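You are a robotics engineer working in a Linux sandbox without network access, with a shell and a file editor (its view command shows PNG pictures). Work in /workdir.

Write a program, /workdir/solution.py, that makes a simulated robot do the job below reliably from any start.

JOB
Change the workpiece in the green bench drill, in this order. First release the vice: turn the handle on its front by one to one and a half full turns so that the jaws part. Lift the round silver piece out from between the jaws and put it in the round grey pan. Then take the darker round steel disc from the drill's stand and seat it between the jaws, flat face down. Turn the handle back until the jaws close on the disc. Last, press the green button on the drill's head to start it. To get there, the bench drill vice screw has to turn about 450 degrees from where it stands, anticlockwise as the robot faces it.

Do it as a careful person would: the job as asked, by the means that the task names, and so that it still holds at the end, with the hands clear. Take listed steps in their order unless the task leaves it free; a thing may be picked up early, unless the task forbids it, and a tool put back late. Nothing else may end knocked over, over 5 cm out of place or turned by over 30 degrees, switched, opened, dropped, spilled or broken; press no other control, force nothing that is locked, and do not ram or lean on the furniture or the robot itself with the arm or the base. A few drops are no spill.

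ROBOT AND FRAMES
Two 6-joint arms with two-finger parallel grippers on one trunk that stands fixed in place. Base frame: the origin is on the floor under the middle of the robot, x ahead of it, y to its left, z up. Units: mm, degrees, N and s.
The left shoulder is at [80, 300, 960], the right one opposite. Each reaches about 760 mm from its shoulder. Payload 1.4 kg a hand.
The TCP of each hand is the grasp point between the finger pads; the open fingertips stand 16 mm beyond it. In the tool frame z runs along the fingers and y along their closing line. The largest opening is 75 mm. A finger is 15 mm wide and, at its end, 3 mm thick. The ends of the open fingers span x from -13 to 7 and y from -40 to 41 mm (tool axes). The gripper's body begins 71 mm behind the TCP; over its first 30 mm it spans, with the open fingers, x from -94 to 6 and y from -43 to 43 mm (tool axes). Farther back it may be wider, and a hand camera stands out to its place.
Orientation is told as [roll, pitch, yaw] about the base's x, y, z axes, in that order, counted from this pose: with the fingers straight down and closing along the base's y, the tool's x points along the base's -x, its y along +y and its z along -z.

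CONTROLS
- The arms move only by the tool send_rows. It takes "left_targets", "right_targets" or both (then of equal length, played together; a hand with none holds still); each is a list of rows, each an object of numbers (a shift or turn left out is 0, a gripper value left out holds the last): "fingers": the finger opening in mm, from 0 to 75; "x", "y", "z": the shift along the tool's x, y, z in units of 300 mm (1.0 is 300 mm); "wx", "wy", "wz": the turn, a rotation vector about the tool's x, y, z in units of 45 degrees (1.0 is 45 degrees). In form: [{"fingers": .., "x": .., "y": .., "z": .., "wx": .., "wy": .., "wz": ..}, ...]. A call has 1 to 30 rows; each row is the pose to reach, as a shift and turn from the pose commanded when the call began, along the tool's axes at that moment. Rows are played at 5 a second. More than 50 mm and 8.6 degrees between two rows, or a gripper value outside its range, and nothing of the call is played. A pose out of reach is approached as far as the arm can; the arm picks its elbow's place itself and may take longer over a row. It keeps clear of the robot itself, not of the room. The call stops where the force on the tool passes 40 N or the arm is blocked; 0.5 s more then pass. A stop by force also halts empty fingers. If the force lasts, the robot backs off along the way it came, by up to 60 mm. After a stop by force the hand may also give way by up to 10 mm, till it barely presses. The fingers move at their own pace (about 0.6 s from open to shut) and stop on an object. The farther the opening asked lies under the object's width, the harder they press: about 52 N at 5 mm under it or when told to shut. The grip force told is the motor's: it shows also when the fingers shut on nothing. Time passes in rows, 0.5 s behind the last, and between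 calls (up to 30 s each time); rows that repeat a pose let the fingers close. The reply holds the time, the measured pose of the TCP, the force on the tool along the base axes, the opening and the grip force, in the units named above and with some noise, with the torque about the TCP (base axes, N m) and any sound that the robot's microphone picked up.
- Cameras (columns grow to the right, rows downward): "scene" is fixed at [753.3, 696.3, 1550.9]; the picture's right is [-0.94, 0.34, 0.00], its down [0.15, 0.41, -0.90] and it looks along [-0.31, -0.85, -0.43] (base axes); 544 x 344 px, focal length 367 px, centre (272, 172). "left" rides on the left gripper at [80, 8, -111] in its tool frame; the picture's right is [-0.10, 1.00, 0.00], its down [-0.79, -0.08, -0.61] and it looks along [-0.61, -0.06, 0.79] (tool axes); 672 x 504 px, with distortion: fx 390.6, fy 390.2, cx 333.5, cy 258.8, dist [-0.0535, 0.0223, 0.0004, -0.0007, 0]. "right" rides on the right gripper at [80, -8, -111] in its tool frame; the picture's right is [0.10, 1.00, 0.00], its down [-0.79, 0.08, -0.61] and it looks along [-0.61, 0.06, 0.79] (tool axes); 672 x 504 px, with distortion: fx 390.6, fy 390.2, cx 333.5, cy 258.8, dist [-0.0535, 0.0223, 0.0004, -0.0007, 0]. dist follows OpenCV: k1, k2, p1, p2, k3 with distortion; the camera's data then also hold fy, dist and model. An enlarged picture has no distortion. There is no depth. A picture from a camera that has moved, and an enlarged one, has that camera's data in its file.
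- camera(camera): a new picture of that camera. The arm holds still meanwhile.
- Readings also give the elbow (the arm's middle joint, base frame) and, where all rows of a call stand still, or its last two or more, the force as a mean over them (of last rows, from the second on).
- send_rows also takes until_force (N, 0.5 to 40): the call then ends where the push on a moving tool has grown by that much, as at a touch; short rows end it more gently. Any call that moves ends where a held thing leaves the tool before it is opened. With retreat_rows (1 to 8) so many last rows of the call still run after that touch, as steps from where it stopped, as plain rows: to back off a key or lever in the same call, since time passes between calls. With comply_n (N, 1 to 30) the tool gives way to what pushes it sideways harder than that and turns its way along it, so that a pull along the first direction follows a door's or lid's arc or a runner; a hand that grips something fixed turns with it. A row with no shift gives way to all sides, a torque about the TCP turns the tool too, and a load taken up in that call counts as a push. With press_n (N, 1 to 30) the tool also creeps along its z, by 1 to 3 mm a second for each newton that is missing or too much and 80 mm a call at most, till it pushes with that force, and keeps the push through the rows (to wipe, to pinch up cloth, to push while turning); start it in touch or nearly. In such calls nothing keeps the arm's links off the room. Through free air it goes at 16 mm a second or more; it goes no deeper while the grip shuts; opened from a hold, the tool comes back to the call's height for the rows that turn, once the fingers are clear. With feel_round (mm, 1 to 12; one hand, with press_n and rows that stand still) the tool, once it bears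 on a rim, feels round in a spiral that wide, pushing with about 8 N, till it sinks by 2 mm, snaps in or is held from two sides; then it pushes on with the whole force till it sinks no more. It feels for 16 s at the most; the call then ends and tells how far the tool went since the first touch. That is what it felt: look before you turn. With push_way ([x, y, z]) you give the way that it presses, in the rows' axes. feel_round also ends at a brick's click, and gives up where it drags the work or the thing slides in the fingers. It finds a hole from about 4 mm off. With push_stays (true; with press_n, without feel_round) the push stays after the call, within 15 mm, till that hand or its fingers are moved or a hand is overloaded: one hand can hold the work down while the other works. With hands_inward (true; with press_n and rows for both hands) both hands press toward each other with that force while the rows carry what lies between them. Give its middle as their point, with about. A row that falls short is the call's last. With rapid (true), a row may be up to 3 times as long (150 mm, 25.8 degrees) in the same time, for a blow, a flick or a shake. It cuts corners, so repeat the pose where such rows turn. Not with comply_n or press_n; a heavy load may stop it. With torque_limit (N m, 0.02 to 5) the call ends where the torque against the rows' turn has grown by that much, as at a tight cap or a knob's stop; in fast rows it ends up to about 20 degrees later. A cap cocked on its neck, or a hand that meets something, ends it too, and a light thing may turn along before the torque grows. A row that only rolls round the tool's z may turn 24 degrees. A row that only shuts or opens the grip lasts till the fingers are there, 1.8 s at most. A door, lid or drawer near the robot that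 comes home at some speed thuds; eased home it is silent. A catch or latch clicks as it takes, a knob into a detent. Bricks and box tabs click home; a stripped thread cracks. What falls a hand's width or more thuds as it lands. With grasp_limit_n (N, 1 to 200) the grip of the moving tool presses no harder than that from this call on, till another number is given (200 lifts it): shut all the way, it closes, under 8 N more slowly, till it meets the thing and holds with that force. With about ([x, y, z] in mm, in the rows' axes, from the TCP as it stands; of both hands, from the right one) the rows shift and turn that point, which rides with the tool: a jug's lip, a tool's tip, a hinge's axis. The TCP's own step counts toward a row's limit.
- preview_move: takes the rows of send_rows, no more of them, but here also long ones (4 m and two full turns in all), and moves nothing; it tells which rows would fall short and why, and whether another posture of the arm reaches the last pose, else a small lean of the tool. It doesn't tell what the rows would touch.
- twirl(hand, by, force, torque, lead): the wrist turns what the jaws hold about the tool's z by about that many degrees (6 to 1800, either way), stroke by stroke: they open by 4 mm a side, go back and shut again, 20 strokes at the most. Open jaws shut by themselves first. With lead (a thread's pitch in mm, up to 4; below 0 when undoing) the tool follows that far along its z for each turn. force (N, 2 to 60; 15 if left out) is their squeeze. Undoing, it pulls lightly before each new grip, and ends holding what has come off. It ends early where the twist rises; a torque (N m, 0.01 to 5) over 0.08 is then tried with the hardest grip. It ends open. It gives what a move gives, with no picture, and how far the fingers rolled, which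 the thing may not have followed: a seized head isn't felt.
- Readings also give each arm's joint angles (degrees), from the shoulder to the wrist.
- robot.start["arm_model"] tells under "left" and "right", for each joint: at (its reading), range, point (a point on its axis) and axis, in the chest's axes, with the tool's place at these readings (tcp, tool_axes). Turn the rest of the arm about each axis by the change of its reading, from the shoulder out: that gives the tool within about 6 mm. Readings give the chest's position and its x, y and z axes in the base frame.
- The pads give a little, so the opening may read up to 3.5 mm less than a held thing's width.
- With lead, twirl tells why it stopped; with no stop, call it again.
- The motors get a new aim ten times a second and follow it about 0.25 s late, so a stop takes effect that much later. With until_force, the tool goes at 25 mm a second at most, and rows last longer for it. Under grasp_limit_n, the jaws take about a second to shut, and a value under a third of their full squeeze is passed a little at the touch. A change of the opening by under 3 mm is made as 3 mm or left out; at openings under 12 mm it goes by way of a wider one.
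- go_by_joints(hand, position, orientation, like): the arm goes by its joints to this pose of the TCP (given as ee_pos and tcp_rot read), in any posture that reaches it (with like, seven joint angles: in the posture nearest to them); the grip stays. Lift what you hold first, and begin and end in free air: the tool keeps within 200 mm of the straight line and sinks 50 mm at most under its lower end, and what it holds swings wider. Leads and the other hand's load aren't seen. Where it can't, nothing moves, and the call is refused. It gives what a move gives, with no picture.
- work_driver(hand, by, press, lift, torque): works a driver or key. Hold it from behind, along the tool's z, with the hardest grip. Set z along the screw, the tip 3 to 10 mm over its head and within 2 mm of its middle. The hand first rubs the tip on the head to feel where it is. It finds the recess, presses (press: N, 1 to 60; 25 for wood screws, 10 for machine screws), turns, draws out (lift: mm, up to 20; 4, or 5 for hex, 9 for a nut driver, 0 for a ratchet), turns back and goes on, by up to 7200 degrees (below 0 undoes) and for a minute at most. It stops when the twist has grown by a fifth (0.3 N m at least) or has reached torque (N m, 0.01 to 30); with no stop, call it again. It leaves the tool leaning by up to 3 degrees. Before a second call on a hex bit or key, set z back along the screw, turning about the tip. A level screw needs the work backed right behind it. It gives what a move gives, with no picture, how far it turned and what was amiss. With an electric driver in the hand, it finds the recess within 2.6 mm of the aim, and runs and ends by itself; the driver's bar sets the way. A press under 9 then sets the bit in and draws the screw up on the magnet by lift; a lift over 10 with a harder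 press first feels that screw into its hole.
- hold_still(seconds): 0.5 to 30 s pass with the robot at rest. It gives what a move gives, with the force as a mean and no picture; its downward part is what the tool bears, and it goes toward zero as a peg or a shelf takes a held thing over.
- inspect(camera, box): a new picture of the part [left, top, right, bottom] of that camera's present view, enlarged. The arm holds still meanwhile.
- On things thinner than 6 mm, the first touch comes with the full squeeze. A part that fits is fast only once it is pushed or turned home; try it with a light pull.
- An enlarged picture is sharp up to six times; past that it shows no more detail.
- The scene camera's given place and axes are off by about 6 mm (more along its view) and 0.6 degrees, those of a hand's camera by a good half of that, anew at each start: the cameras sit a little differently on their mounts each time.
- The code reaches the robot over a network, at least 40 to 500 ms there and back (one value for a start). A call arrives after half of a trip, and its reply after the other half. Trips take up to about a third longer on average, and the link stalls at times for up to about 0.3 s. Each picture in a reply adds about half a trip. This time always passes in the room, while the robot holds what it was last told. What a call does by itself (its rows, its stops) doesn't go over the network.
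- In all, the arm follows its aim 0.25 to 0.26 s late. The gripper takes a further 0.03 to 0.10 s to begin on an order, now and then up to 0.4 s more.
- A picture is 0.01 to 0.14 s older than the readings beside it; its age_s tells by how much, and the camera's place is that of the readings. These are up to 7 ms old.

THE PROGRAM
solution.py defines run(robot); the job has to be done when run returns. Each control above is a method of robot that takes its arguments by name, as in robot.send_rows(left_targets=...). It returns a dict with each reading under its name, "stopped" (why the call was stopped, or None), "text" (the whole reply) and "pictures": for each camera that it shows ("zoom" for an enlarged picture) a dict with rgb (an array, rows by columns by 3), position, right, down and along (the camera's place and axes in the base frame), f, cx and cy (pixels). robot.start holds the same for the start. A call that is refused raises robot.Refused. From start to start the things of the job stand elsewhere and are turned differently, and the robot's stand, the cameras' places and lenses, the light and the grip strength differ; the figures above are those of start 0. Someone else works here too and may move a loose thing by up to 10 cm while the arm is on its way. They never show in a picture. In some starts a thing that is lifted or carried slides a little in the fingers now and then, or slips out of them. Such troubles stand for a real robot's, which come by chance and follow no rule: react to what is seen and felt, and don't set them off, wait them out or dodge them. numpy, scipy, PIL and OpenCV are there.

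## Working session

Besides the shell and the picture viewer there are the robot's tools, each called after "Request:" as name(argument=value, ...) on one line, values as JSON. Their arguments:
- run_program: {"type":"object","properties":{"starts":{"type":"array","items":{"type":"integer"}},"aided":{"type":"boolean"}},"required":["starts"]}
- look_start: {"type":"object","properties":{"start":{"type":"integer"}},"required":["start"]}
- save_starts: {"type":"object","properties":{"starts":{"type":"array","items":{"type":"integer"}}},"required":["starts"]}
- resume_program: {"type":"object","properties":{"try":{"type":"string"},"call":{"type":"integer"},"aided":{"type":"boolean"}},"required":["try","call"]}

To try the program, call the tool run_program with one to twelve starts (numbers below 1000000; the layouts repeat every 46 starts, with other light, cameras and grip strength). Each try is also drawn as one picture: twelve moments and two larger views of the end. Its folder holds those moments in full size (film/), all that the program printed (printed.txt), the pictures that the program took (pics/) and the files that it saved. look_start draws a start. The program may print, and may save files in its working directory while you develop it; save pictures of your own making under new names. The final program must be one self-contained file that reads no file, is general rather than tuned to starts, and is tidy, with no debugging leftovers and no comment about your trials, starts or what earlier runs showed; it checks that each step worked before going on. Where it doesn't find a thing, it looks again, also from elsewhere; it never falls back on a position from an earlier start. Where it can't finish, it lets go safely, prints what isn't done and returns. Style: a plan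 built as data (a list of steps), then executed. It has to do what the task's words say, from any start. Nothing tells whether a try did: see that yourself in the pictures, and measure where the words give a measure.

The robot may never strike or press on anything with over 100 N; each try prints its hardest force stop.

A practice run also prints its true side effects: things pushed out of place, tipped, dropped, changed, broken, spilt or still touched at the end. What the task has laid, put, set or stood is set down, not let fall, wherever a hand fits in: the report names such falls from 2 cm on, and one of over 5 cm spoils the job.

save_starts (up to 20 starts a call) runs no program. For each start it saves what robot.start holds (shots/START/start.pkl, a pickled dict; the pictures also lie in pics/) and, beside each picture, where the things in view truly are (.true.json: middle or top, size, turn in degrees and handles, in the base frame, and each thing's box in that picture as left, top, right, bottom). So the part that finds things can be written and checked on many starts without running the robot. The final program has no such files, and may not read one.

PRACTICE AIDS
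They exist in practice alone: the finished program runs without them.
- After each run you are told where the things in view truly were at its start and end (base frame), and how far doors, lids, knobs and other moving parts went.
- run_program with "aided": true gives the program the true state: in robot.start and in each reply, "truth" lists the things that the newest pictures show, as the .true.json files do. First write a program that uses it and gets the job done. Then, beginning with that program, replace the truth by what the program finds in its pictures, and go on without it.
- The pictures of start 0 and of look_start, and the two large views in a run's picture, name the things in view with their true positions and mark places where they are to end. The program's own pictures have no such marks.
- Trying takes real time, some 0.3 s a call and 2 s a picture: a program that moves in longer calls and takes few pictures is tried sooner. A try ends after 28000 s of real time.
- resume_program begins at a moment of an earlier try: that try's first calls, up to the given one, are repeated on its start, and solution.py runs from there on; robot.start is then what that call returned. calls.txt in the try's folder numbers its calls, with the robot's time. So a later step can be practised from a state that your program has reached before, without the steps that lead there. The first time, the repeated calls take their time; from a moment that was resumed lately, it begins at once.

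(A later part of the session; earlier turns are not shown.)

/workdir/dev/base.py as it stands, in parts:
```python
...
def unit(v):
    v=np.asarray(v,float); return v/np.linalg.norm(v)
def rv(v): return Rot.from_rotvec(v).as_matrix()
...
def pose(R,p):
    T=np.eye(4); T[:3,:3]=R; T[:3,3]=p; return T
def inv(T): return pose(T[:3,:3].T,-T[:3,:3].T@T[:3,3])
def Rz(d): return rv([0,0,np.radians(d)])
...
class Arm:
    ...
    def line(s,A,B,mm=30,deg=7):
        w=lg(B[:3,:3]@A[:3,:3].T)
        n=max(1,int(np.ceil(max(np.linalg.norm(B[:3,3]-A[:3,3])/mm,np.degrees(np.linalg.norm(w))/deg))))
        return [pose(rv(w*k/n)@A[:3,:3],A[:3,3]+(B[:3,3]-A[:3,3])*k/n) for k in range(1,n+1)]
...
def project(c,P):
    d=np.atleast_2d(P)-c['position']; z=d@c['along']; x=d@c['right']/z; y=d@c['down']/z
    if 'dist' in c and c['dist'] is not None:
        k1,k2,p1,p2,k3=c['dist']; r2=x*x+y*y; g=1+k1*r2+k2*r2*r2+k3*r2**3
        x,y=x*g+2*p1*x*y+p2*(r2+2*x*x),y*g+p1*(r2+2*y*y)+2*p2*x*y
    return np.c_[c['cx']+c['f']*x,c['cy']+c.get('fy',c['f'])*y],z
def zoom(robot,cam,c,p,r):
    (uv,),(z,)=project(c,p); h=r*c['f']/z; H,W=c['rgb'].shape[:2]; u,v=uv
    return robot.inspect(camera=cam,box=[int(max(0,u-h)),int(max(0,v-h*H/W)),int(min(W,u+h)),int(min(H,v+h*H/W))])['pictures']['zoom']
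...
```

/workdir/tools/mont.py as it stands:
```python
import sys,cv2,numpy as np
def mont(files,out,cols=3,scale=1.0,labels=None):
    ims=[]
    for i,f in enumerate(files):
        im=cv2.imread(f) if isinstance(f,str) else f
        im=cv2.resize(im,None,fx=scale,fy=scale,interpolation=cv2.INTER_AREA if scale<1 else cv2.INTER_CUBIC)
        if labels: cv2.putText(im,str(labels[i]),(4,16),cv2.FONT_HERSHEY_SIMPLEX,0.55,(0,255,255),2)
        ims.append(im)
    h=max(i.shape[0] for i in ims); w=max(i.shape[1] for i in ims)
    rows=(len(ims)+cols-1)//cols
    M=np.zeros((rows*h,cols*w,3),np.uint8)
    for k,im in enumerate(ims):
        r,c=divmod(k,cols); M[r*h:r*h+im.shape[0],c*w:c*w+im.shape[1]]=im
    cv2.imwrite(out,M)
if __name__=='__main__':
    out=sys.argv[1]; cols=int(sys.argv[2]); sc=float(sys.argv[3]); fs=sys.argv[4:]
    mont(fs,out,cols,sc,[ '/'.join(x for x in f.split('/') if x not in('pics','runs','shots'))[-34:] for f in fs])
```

Request:
run_program(starts=[7])

```text
start 7: the program ran to its end; ended at 24 s after 19 calls; force stops 0; side effects: none; picture: runs/007_start7/film.png
truly, at the start (base frame, mm): bench drill vice screw middle [572.0, -53.0, 908.0], turned to 450.0 degrees (shut -2700.0, open 4095.0); aluminium billet middle [777.0, -128.0, 924.0], turned -180.0 degrees; drip pan top [505.0, -117.0, 774.0], turned 165.0 degrees; steel billet middle [635.0, 76.0, 780.0], turned 59.0 degrees; bench drill vice top [776.0, -127.0, 910.0], turned -110.0 degrees; bench drill start button middle [733.0, -88.0, 1240.0], slid to -0.0 (shut 0.0, open 4.0); drip pan middle [505.0, -117.0, 790.0], turned 165.0 degrees; bench drill vice jaw middle [686.0, -95.0, 908.0], slid to 5.0 (shut -30.0, open 46.0)
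truly, at the end (base frame, mm): bench drill vice screw middle [572.0, -53.0, 908.0], turned to 450.0 degrees (shut -2700.0, open 4095.0); aluminium billet middle [777.0, -128.0, 924.0], turned -180.0 degrees; drip pan top [505.0, -117.0, 774.0], turned 165.0 degrees; steel billet middle [635.0, 76.0, 780.0], turned 59.0 degrees; bench drill vice top [776.0, -127.0, 910.0], turned -110.0 degrees; bench drill start button middle [733.0, -88.0, 1240.0], slid to -0.0 (shut 0.0, open 4.0); drip pan middle [505.0, -117.0, 790.0], turned 165.0 degrees; bench drill vice jaw middle [686.0, -95.0, 908.0], slid to 5.0 (shut -30.0, open 46.0)
truly, parts that move: bench drill vice screw turns from -2700 (shut) to 4095 (open) degrees: 450 at the start, 450 to 450 on the way, 450 at the end; bench drill start button slides from 0 (shut) to 4 (open) mm: -0 at the start, -0 to -0 on the way, -0 at the end; bench drill vice jaw slides from -30 (shut) to 46 (open) mm: 5 at the start, 5 to 5 on the way, 5 at the end
 want [380. 330. 950.] dp [-0.7 -2.7 -6.3] dr [-0.1  0.9  0.1] F [1.8, -0.5, -2.4] q [-4. 22. 87. 72. 90. -4.]  0 []
 want [ 380.  330. 1000.] dp [-0.3 -1.9 -2.1] dr [-0.1  0.4  0.1] F [-3.5, -0.7, -2.9] q [-4. 21. 75. 84. 90. -4.]  0 []
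 want [ 380.  330. 1050.] dp [ -1.3  -1.9 -34.2] dr [0.  0.  0.1] F [-5.5, -0.6, -2.6] q [-4. 22. 71. 88. 90. -4.]  57 ['left hand out of reach, approached as far as the arm can: row 1 (row 1: joint 4 at its end (1 is at the shoulder); short by 9.0 mm and 0.0 degrees)']
 want [ 380.  330. 1000.] dp [  0.5  -1.5 -37.3] dr [-0.1  0.5  0.1] F [4.5, 0.7, 2.1] q [-4. 21. 83. 76. 90. -4.]  0 []
 want [ 400.  330. 1000.] dp [  1.4  -1.  -33.3] dr [ 0.4  0.1 -0. ] F [5.4, 0.3, 1.4] q [ -6. -14. 129.  20.  86.  -5.]  0 []
 want [ 420.  330. 1100.] dp [ -2.7  -0.1 -37. ] dr [ 0.4 -0.1 -0. ] F [-5.2, -1.4, -4.0] q [ -6. -11. 104.  41.  86.  -5.]  0 []
 want [ 420.  330. 1150.] dp [ -2.1   0.2 -34.8] dr [ 0.3 -0.3 -0. ] F [-2.9, -0.5, -4.6] q [-6. -8. 89. 53. 86. -5.]  0 []
 want [ 420.  330. 1000.] dp [ -0.7   0.6 -29.4] dr [ 0.3 -0.7 -0. ] F [1.0, 0.2, 2.2] q [ -6. -10. 126.  19.  86.  -5.]  0 []
 want [520. 330. 950.] dp [ -4.6   0.9 -33.6] dr [ 0.1  0.1 -0.2] F [-7.7, 0.4, -1.0] q [ -5.  14. 112.   9.  86.  -4.]  0 []
 want [650. 330. 950.] dp [ -2.4   2.5 -29.8] dr [ 0.1 -0.7 -0.2] F [-11.7, -1.1, -1.5] q [-4. 42. 70. 22. 87. -3.]  0 []
 want [655. 330. 950.] dp [ -1.4   2.5 -30.1] dr [ 0.1 -0.7 -0.2] F [-11.4, -0.4, -1.9] q [-4. 44. 67. 24. 87. -3.]  0 []
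 want [660. 330. 950.] dp [ -1.    1.8 -29.6] dr [ 0.1 -0.7 -0.2] F [-7.2, 0.1, -0.8] q [-4. 45. 64. 25. 87. -3.]  0 []
 want [660. 335. 950.] dp [  0.   -0.6 -28.3] dr [ 0.1 -0.8 -0.1] F [-0.1, -0.6, 0.5] q [-4. 46. 64. 25. 87. -3.]  0 []
 want [660. 335. 955.] dp [ -1.3  -0.5 -32.8] dr [ 0.1 -0.3 -0. ] F [-9.7, -0.8, -1.6] q [-4. 46. 63. 26. 87. -3.]  0 []
 want [660. 335. 960.] dp [ -0.5  -1.  -31.5] dr [ 0.1 -0.5 -0. ] F [2.4, 0.3, -0.6] q [-4. 46. 62. 27. 87. -3.]  0 []
 want [660. 335. 955.] dp [  0.3  -0.6 -26.2] dr [ 0.1 -0.7 -0. ] F [-0.4, -0.5, 2.3] q [-4. 46. 62. 27. 87. -3.]  0 []
 want [660. 335. 950.] dp [ -0.1  -0.8 -25.5] dr [ 0.1 -0.6 -0. ] F [-0.7, 0.6, 2.1] q [-4. 46. 63. 26. 87. -3.]  0 []
 want [800. 335. 950.] dp [ -1.4   2.2 -27.3] dr [ 0.3 -0.3  0.2] F [-16.0, -0.1, 1.2] q [ -4.  68.  48. -16.  87.  -1.]  0 []
 want [400. 300. 900.] dp [  3.    1.  -38.9] dr [ 0.   0.  -0.3] F [7.1, -0.9, -1.0] q [-0. 30. 94. 56. 90. -0.]  0 []
```

```bash
cd /workdir; cat > tools/grid.py <<'E'
import sys; sys.path.insert(0,'/workdir/dev')
from base import *
def rectify(c,T,a,b,fix,ra,rb,k=5,step=10):
    """resample picture onto plane of frame T with axes a (right), b (up); fix = value on third axis"""
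    A=np.arange(ra[0],ra[1],1/k); B=np.arange(rb[1],rb[0],-1/k); aa,bb=np.meshgrid(A,B)
    P=np.zeros((aa.size,3)); P[:,a]=aa.ravel(); P[:,b]=bb.ravel(); P[:,3-a-b]=fix
    uv,_=project(c,P@T[:3,:3].T+T[:3,3]); uv=uv.reshape(*aa.shape,2).astype('f4')-0.5
    im=cv2.remap(np.ascontiguousarray(c['rgb'][...,::-1]),uv[...,0],uv[...,1],cv2.INTER_CUBIC)
    im=(255*(im/255.)**0.7).astype('u1'); o=im.copy()
    for x in range(int(np.ceil(ra[0]/step))*step,ra[1],step):
        X=int((x-ra[0])*k); cv2.line(o,(X,0),(X,im.shape[0]),(0,255,255),1)
    for y in range(int(np.ceil(rb[0]/step))*step,rb[1],step):
        Y=int((rb[1]-y)*k); cv2.line(o,(0,Y),(im.shape[1],Y),(0,255,255),1)
    im=cv2.addWeighted(im,.75,o,.25,0)
    for x in range(int(np.ceil(ra[0]/step/2))*step*2,ra[1],step*2): cv2.putText(im,str(x),(int((x-ra[0])*k)-8,12),0,.4,(0,255,255),1)
    for y in range(int(np.ceil(rb[0]/step/2))*step*2,rb[1],step*2): cv2.putText(im,str(y),(0,int((rb[1]-y)*k)+4),0,.4,(0,255,255),1)
    return im
E
python3 - <<'E'
import sys; sys.path.insert(0,'tools')
from grid import *
from mont import mont
log=pickle.load(open('runs/006_start0/log.pkl','rb'))
T,z=log[1]; print(inv(T)@np.r_[z['position'],1])
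a=rectify(z,T,0,2,40,(-120,40),(-110,30),5)
T,z=log[5]; print(inv(T)@np.r_[z['position'],1])
b=rectify(z,T,1,2,-10,(-80,80),(-110,30),5)
T,z=log[0]
c=rectify(z,T,0,2,0,(-160,110),(-290,30),2.5,20)
T,z=log[4]
d=rectify(z,T,1,2,-44,(-135,135),(-290,30),2.5,20)
mont([a,b,c,d],'v/a.png',2)
E
```

```text
[ -9.4363991  662.72269868 -25.37220963   1.        ]
[-663.13368434   -2.51599109  -27.6638117     1.        ]
```

View /workdir/v/a.png

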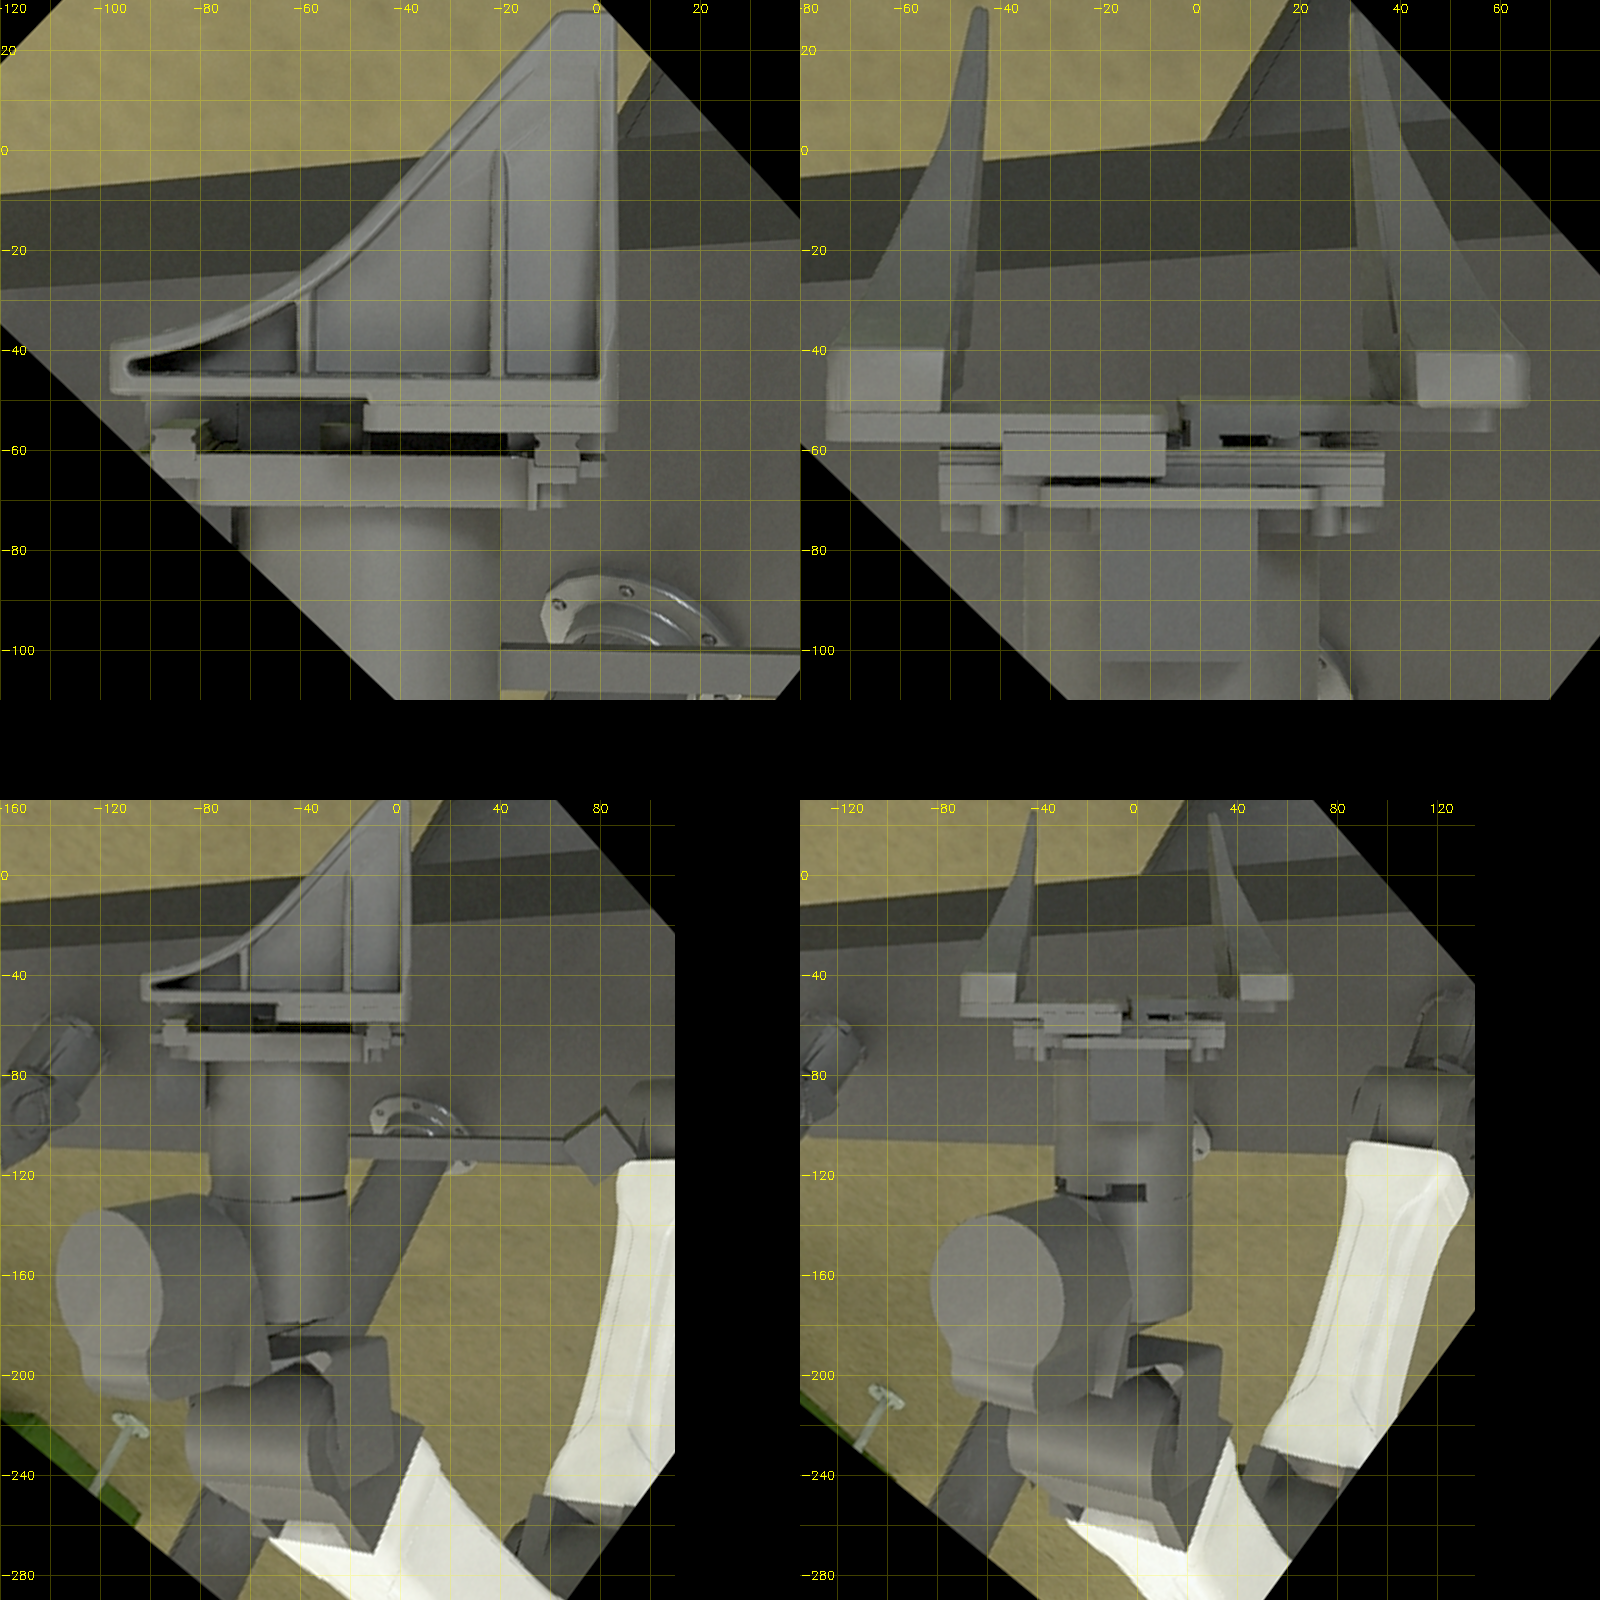

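```bash
cd /workdir; cat >> tools/grid.py <<'E'
import json
def loadpic(f):
    c=json.load(open(f.replace('.png','.json')))
    c={k:(np.array(v) if isinstance(v,list) else v) for k,v in c.items()}
    c['rgb']=cv2.imread(f)[...,::-1].copy(); return c
def things(s):
    return json.load(open(f'/workdir/shots/{s%46}/pics/000_scene.true.json'))['things']
def drill(s):
    T=things(s); y=[t for t in T if t['name']=='bench drill vice'][0]
    R=Rz(y['yaw']+90); sc=[t for t in T if t['name']=='bench drill vice screw'][0]
    p=(np.array(y['top'])+R@[3.3,0,0]+np.array(sc['pivot'])+R@[232.3,0,0])/2; p[2]=0
    return pose(R,p)
def ray(c,uv):
    return unit(c['along']+c['right']*(uv[0]-c['cx'])/c['f']+c['down']*(uv[1]-c['cy'])/c['f'])
def anchor(cs,c0,uv,P):
    a=ray(c0,uv); b=unit(P-c0['position']); R=rv(np.cross(a,b))
    for c in cs:
        for k in('right','down','along'): c[k]=R@c[k]
E
python3 - <<'E'
import sys; sys.path.insert(0,'tools')
from grid import *
from mont import mont
ims=[]
for s,uv in ((0,(790-544,142)),(33,(812-544,838-688))):
    D=drill(s); cs=[loadpic(f'runs/005_start{s}/pics/00{i}_zoom.png') for i in range(1,7)]
    anchor(cs,dict(cs[1]),uv,(D@[-2.2,0,939,1])[:3])
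    print(inv(D)@np.r_[cs[0]['position'],1])
    ims+=[rectify(cs[2],D,0,2,0,(-60,60),(930,1160),3.2),rectify(cs[1],D,0,1,935,(-70,60),(-75,75),4.5),rectify(cs[0],D,0,2,0,(-300,-170),(840,980),4.5)]
mont(ims,'v/a.png',3)
E
```

```text
[-2.42274826e+02  7.36120607e+02  1.55090000e+03  1.00000000e+00]
[-1.27026826e+02 -1.01808744e+03  1.72880000e+03  1.00000000e+00]
```

View /workdir/v/a.png

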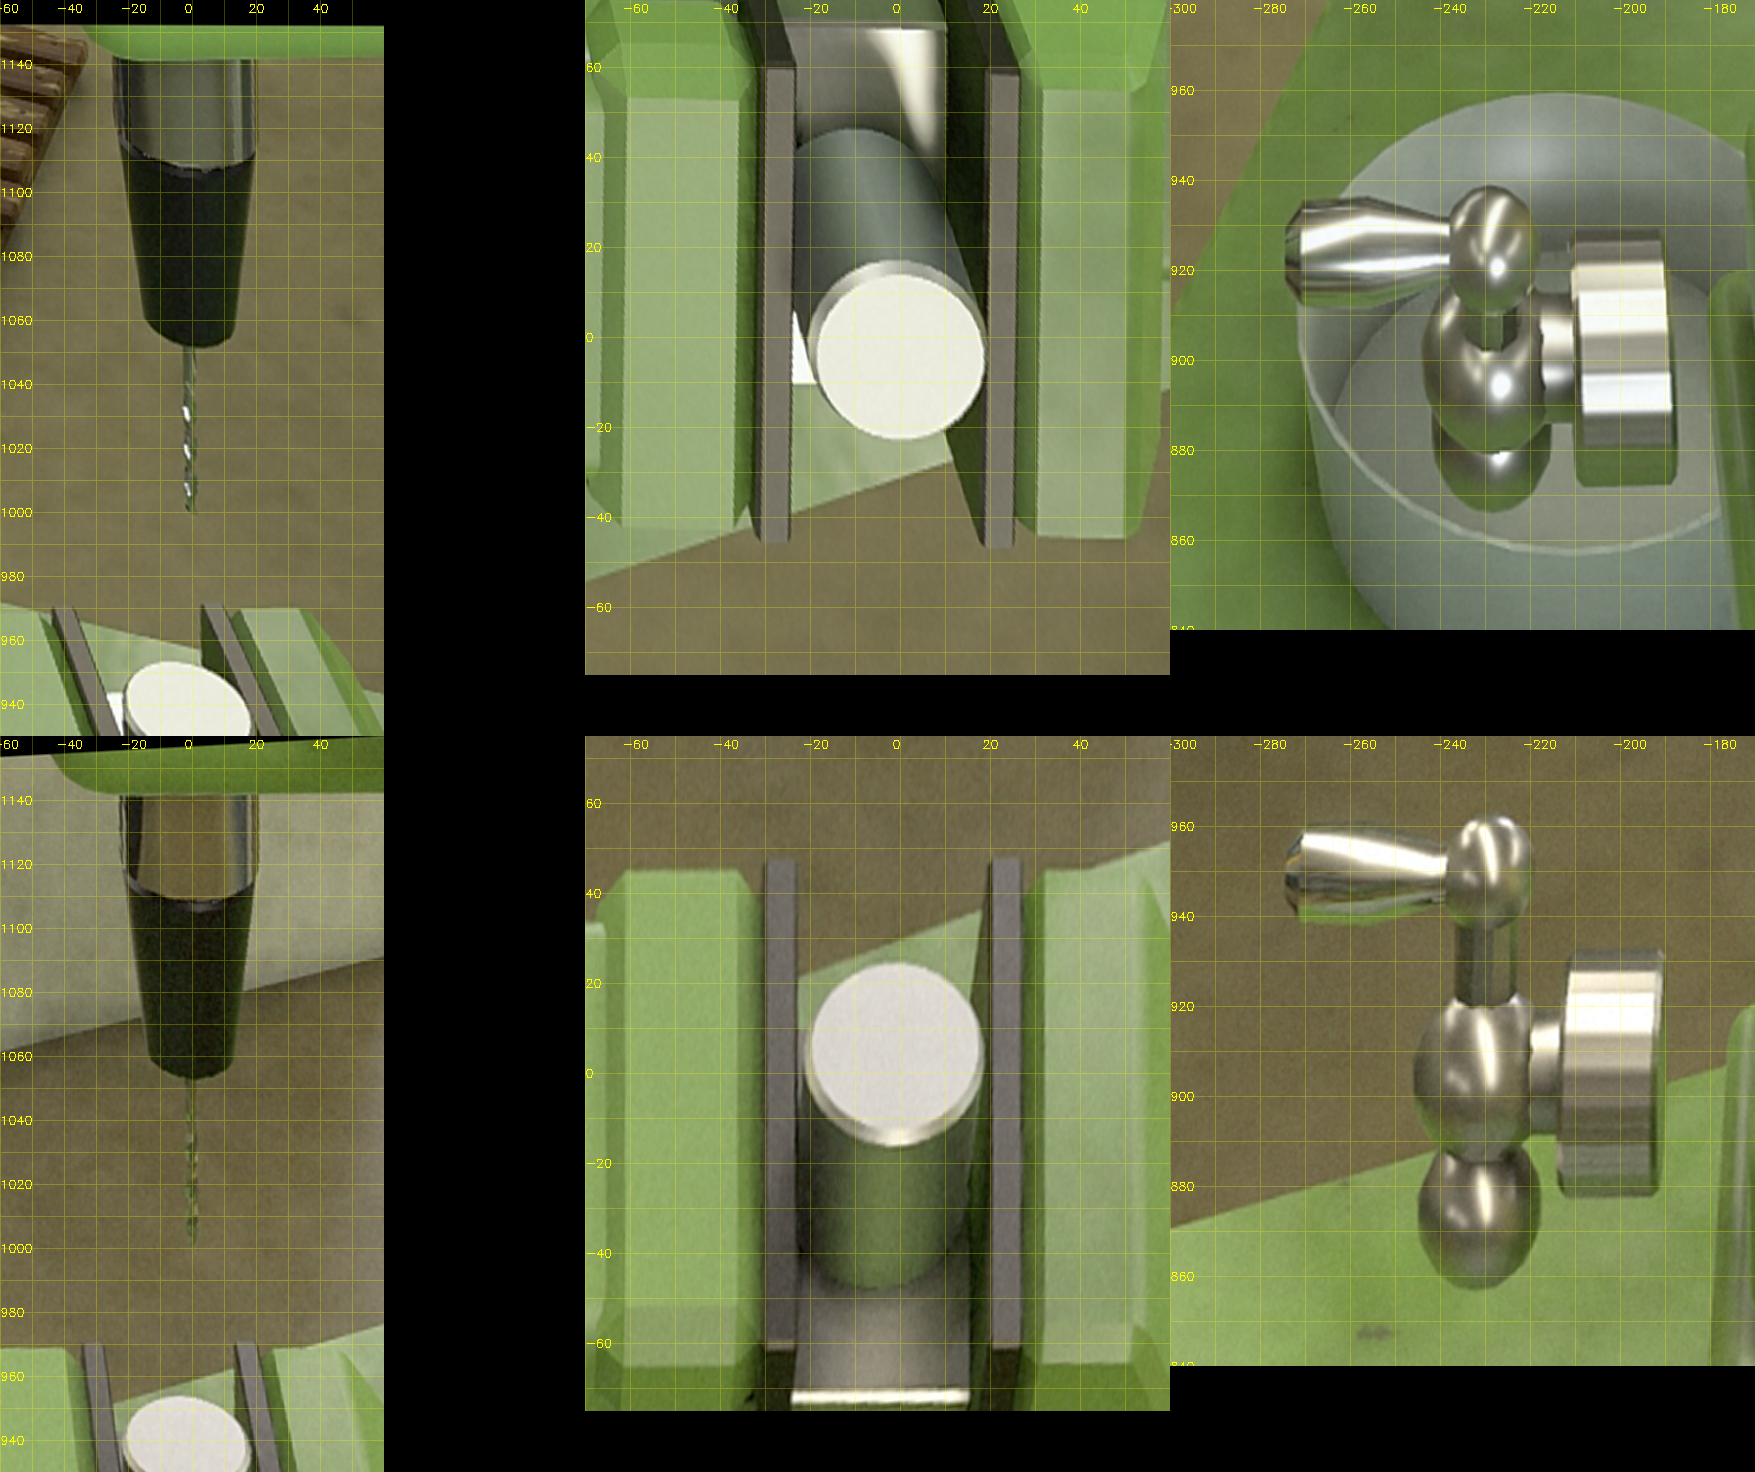

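```bash
cd /workdir; cat > dev/e3.py <<'E'
def run(robot):
    s=robot.start; sc=s['pictures']['scene']
    T=s['truth']; y=[t for t in T if t['name']=='bench drill vice'][0]
    R=Rz(y['yaw']+90); o=np.array(y['top'])+R@[3.3,0,-910]
    for p,r in (([-5,0,925],125),([-230,0,905],110),([-95,0,880],260),([-20,0,1060],200),([-50,0,1260],200),([50,0,1100],520)):
        try: zoom(robot,'scene',sc,o+R@p,r)
        except Exception as e: robot.camera(camera='scene')
E
cat dev/base.py dev/e3.py > solution.py
```

```text
(no output)
```

Request:
run_program(starts=[1,12,27,39,30], aided=true)

```text
start 1: the program ran to its end; ended at 2 s after 6 calls; force stops 0; side effects: none; picture: runs/008_start1/film.png
truly, at the start (base frame, mm): bench drill vice screw middle [513.0, 14.0, 908.0], turned to 450.0 degrees (shut -2700.0, open 4095.0); aluminium billet middle [718.0, 90.0, 924.0], turned 131.0 degrees; drip pan top [542.0, -67.0, 774.0], turned 108.0 degrees; steel billet middle [352.0, 37.0, 780.0], turned 92.0 degrees; bench drill vice top [709.0, 105.0, 910.0], turned -65.0 degrees; bench drill start button middle [651.0, 102.0, 1240.0], slid to -0.0 (shut 0.0, open 4.0); drip pan middle [542.0, -67.0, 790.0], turned 108.0 degrees; bench drill vice jaw middle [623.0, 64.0, 908.0], slid to 5.0 (shut -30.0, open 46.0); bench drill spindle middle [713.0, 106.0, 1093.0], turned to 0.0 degrees (shut 0.0, open 360.0)
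truly, at the end (base frame, mm): bench drill vice screw middle [513.0, 14.0, 908.0], turned to 450.0 degrees (shut -2700.0, open 4095.0); aluminium billet middle [718.0, 90.0, 924.0], turned 131.0 degrees; drip pan top [542.0, -67.0, 774.0], turned 108.0 degrees; steel billet middle [352.0, 37.0, 780.0], turned 92.0 degrees; bench drill vice top [709.0, 105.0, 910.0], turned -65.0 degrees; bench drill start button middle [651.0, 102.0, 1240.0], slid to -0.0 (shut 0.0, open 4.0); drip pan middle [542.0, -67.0, 790.0], turned 108.0 degrees; bench drill vice jaw middle [623.0, 64.0, 908.0], slid to 5.0 (shut -30.0, open 46.0); bench drill spindle middle [713.0, 106.0, 1093.0], turned to 0.0 degrees (shut 0.0, open 360.0)
truly, parts that move: bench drill vice screw turns from -2700 (shut) to 4095 (open) degrees: 450 at the start, 450 to 450 on the way, 450 at the end; bench drill start button slides from 0 (shut) to 4 (open) mm: -0 at the start, -0 to -0 on the way, -0 at the end; bench drill vice jaw slides from -30 (shut) to 46 (open) mm: 5 at the start, 5 to 5 on the way, 5 at the end; bench drill spindle turns from 0 (shut) to 360 (open) degrees: 0 at the start, 0 to 0 on the way, 0 at the end

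start 12: the program ran to its end; ended at 3 s after 6 calls; force stops 0; side effects: none; picture: runs/008_start12/film.png
truly, at the start (base frame, mm): bench drill vice screw middle [513.0, -57.0, 908.0], turned to 450.0 degrees (shut -2700.0, open 4095.0); aluminium billet middle [711.0, 35.0, 924.0], turned -135.0 degrees; drip pan top [513.0, -176.0, 774.0], turned 141.0 degrees; steel billet middle [393.0, -47.0, 780.0], turned 109.0 degrees; bench drill vice top [709.0, 34.0, 910.0], turned -65.0 degrees; bench drill start button middle [651.0, 32.0, 1240.0], slid to -0.0 (shut 0.0, open 4.0); drip pan middle [513.0, -176.0, 790.0], turned 141.0 degrees; bench drill vice jaw middle [623.0, -6.0, 908.0], slid to 5.0 (shut -30.0, open 46.0)
truly, at the end (base frame, mm): bench drill vice screw middle [513.0, -57.0, 908.0], turned to 450.0 degrees (shut -2700.0, open 4095.0); aluminium billet middle [711.0, 35.0, 924.0], turned -135.0 degrees; drip pan top [513.0, -176.0, 774.0], turned 141.0 degrees; steel billet middle [393.0, -47.0, 780.0], turned 109.0 degrees; bench drill vice top [709.0, 34.0, 910.0], turned -65.0 degrees; bench drill start button middle [651.0, 32.0, 1240.0], slid to -0.0 (shut 0.0, open 4.0); drip pan middle [513.0, -176.0, 790.0], turned 141.0 degrees; bench drill vice jaw middle [623.0, -6.0, 908.0], slid to 5.0 (shut -30.0, open 46.0)
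truly, parts that move: bench drill vice screw turns from -2700 (shut) to 4095 (open) degrees: 450 at the start, 450 to 450 on the way, 450 at the end; bench drill start button slides from 0 (shut) to 4 (open) mm: -0 at the start, -0 to -0 on the way, -0 at the end; bench drill vice jaw slides from -30 (shut) to 46 (open) mm: 5 at the start, 5 to 5 on the way, 5 at the end

start 27: the program ran to its end; ended at 1 s after 6 calls; force stops 0; side effects: none; picture: runs/008_start27/film.png
truly, at the start (base frame, mm): bench drill vice screw middle [522.0, 47.0, 908.0], turned to 450.0 degrees (shut -2700.0, open 4095.0); aluminium billet middle [735.0, -11.0, 924.0], turned 1.0 degrees; drip pan top [442.0, -41.0, 774.0], turned 13.0 degrees; steel billet middle [451.0, 172.0, 780.0], turned -15.0 degrees; bench drill vice top [726.0, -27.0, 910.0], turned -110.0 degrees; bench drill start button middle [683.0, 12.0, 1240.0], slid to -0.0 (shut 0.0, open 4.0); drip pan middle [442.0, -41.0, 790.0], turned 13.0 degrees; bench drill vice jaw middle [636.0, 5.0, 908.0], slid to 5.0 (shut -30.0, open 46.0)
truly, at the end (base frame, mm): bench drill vice screw middle [522.0, 47.0, 908.0], turned to 450.0 degrees (shut -2700.0, open 4095.0); aluminium billet middle [735.0, -11.0, 924.0], turned 1.0 degrees; drip pan top [442.0, -41.0, 774.0], turned 13.0 degrees; steel billet middle [451.0, 172.0, 780.0], turned -15.0 degrees; bench drill vice top [726.0, -27.0, 910.0], turned -110.0 degrees; bench drill start button middle [683.0, 12.0, 1240.0], slid to -0.0 (shut 0.0, open 4.0); drip pan middle [442.0, -41.0, 790.0], turned 13.0 degrees; bench drill vice jaw middle [636.0, 5.0, 908.0], slid to 5.0 (shut -30.0, open 46.0)
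truly, parts that move: bench drill vice screw turns from -2700 (shut) to 4095 (open) degrees: 450 at the start, 450 to 450 on the way, 450 at the end; bench drill start button slides from 0 (shut) to 4 (open) mm: -0 at the start, -0 to -0 on the way, -0 at the end; bench drill vice jaw slides from -30 (shut) to 46 (open) mm: 5 at the start, 5 to 5 on the way, 5 at the end

start 39: the program ran to its end; ended at 1 s after 6 calls; force stops 0; side effects: none; picture: runs/008_start39/film.png
truly, at the start (base frame, mm): bench drill vice screw middle [579.0, -18.0, 908.0], turned to 450.0 degrees (shut -2700.0, open 4095.0); aluminium billet middle [671.0, -216.0, 924.0], turned 135.0 degrees; drip pan top [527.0, -80.0, 774.0], turned -49.0 degrees; steel billet middle [615.0, 129.0, 780.0], turned -86.0 degrees; bench drill vice top [670.0, -214.0, 910.0], turned -155.0 degrees; bench drill start button middle [668.0, -156.0, 1240.0], slid to -0.0 (shut 0.0, open 4.0); drip pan middle [527.0, -80.0, 790.0], turned -49.0 degrees; bench drill vice jaw middle [630.0, -128.0, 908.0], slid to 5.0 (shut -30.0, open 46.0); bench drill spindle middle [672.0, -218.0, 1093.0], turned to 0.0 degrees (shut 0.0, open 360.0); bench drill quill middle [672.0, -218.0, 1175.0], slid to -0.0 (shut 0.0, open 85.0); bench drill stop button middle [627.0, -175.0, 1240.0], slid to -0.0 (shut 0.0, open 4.0); bench drill feed lever middle [584.0, -255.0, 1283.0], turned to -0.0 degrees (shut 0.0, open 140.0)
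truly, at the end (base frame, mm): bench drill vice screw middle [579.0, -18.0, 908.0], turned to 450.0 degrees (shut -2700.0, open 4095.0); aluminium billet middle [671.0, -216.0, 924.0], turned 135.0 degrees; drip pan top [527.0, -80.0, 774.0], turned -49.0 degrees; steel billet middle [615.0, 129.0, 780.0], turned -86.0 degrees; bench drill vice top [670.0, -214.0, 910.0], turned -155.0 degrees; bench drill start button middle [668.0, -156.0, 1240.0], slid to -0.0 (shut 0.0, open 4.0); drip pan middle [527.0, -80.0, 790.0], turned -49.0 degrees; bench drill vice jaw middle [630.0, -128.0, 908.0], slid to 5.0 (shut -30.0, open 46.0); bench drill spindle middle [672.0, -218.0, 1093.0], turned to 0.0 degrees (shut 0.0, open 360.0); bench drill quill middle [672.0, -218.0, 1175.0], slid to -0.0 (shut 0.0, open 85.0); bench drill stop button middle [627.0, -175.0, 1240.0], slid to -0.0 (shut 0.0, open 4.0); bench drill feed lever middle [584.0, -255.0, 1283.0], turned to -0.0 degrees (shut 0.0, open 140.0)
truly, parts that move: bench drill vice screw turns from -2700 (shut) to 4095 (open) degrees: 450 at the start, 450 to 450 on the way, 450 at the end; bench drill start button slides from 0 (shut) to 4 (open) mm: -0 at the start, -0 to -0 on the way, -0 at the end; bench drill vice jaw slides from -30 (shut) to 46 (open) mm: 5 at the start, 5 to 5 on the way, 5 at the end; bench drill spindle turns from 0 (shut) to 360 (open) degrees: 0 at the start, 0 to 0 on the way, 0 at the end; bench drill quill slides from 0 (shut) to 85 (open) mm: -0 at the start, -0 to -0 on the way, -0 at the end; bench drill stop button slides from 0 (shut) to 4 (open) mm: -0 at the start, -0 to -0 on the way, -0 at the end; bench drill feed lever turns from 0 (shut) to 140 (open) degrees: -0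 at the start, -0 to -0 on the way, -0 at the end

start 30: the program ran to its end; ended at 2 s after 6 calls; force stops 0; side effects: none; picture: runs/008_start30/film.png
truly, at the start (base frame, mm): bench drill vice screw middle [553.0, -28.0, 908.0], turned to 450.0 degrees (shut -2700.0, open 4095.0); aluminium billet middle [628.0, 177.0, 924.0], turned -90.0 degrees; drip pan top [620.0, -111.0, 774.0], turned 166.0 degrees; steel billet middle [496.0, 42.0, 780.0], turned -32.0 degrees; bench drill vice top [627.0, 176.0, 910.0], turned -20.0 degrees; bench drill start button middle [588.0, 133.0, 1240.0], slid to -0.0 (shut 0.0, open 4.0); bench drill vice jaw middle [595.0, 86.0, 908.0], slid to 5.0 (shut -30.0, open 46.0); drip pan middle [620.0, -111.0, 790.0], turned 166.0 degrees; bench drill spindle middle [629.0, 179.0, 1093.0], turned to 0.0 degrees (shut 0.0, open 360.0); bench drill quill middle [629.0, 179.0, 1175.0], slid to -0.0 (shut 0.0, open 85.0)
truly, at the end (base frame, mm): bench drill vice screw middle [553.0, -28.0, 908.0], turned to 450.0 degrees (shut -2700.0, open 4095.0); aluminium billet middle [628.0, 177.0, 924.0], turned -90.0 degrees; drip pan top [620.0, -111.0, 774.0], turned 166.0 degrees; steel billet middle [496.0, 42.0, 780.0], turned -32.0 degrees; bench drill vice top [627.0, 176.0, 910.0], turned -20.0 degrees; bench drill start button middle [588.0, 133.0, 1240.0], slid to -0.0 (shut 0.0, open 4.0); bench drill vice jaw middle [595.0, 86.0, 908.0], slid to 5.0 (shut -30.0, open 46.0); drip pan middle [620.0, -111.0, 790.0], turned 166.0 degrees; bench drill spindle middle [629.0, 179.0, 1093.0], turned to 0.0 degrees (shut 0.0, open 360.0); bench drill quill middle [629.0, 179.0, 1175.0], slid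 to -0.0 (shut 0.0, open 85.0)
truly, parts that move: bench drill vice screw turns from -2700 (shut) to 4095 (open) degrees: 450 at the start, 450 to 450 on the way, 450 at the end; bench drill start button slides from 0 (shut) to 4 (open) mm: -0 at the start, -0 to -0 on the way, -0 at the end; bench drill vice jaw slides from -30 (shut) to 46 (open) mm: 5 at the start, 5 to 5 on the way, 5 at the end; bench drill spindle turns from 0 (shut) to 360 (open) degrees: 0 at the start, 0 to 0 on the way, 0 at the end; bench drill quill slides from 0 (shut) to 85 (open) mm: -0 at the start, -0 to -0 on the way, -0 at the end
```

```bash
cd /workdir; python3 - <<'E'
import sys; sys.path.insert(0,'tools')
from grid import *
from mont import mont
ims=[]
for s,v in ((1,-52),(12,52)):
    D=drill(s); cs=[loadpic(f'runs/008_start{s}/pics/00{i}_zoom.png') for i in range(1,7)]
    # anchor on billet top
    c=cs[0]; g=c['rgb'].min(2).astype('f4'); al=np.array([t for t in things(s) if t['name']=='aluminium billet'][0]['centre'],float); al[2]=939
    (uv,),_=project(c,al); g=cv2.GaussianBlur(g,(0,0),18); m=np.zeros_like(g); cv2.circle(m,tuple(int(x) for x in uv),70,1,-1)
    y,x=np.unravel_index((g*m).argmax(),g.shape); print(uv,x,y,(inv(D)@np.r_[c['position'],1]).round())
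    anchor(cs,dict(c),(x+.5,y+.5),al)
    ims+=[rectify(cs[2],D,0,2,v,(-280,110),(760,1000),2.2),rectify(cs[5],D,0,2,v,(-150,420),(1000,1500),1.3,20)]
mont(ims,'v/a.png',2)
E
```

```text
[283.12690635 184.79409445] 286 166 [-5.300e+01 -6.320e+02  1.606e+03  1.000e+00]
[264.17710277 155.50073845] 237 144 [-3.640e+02  6.700e+02  1.802e+03  1.000e+00]
```

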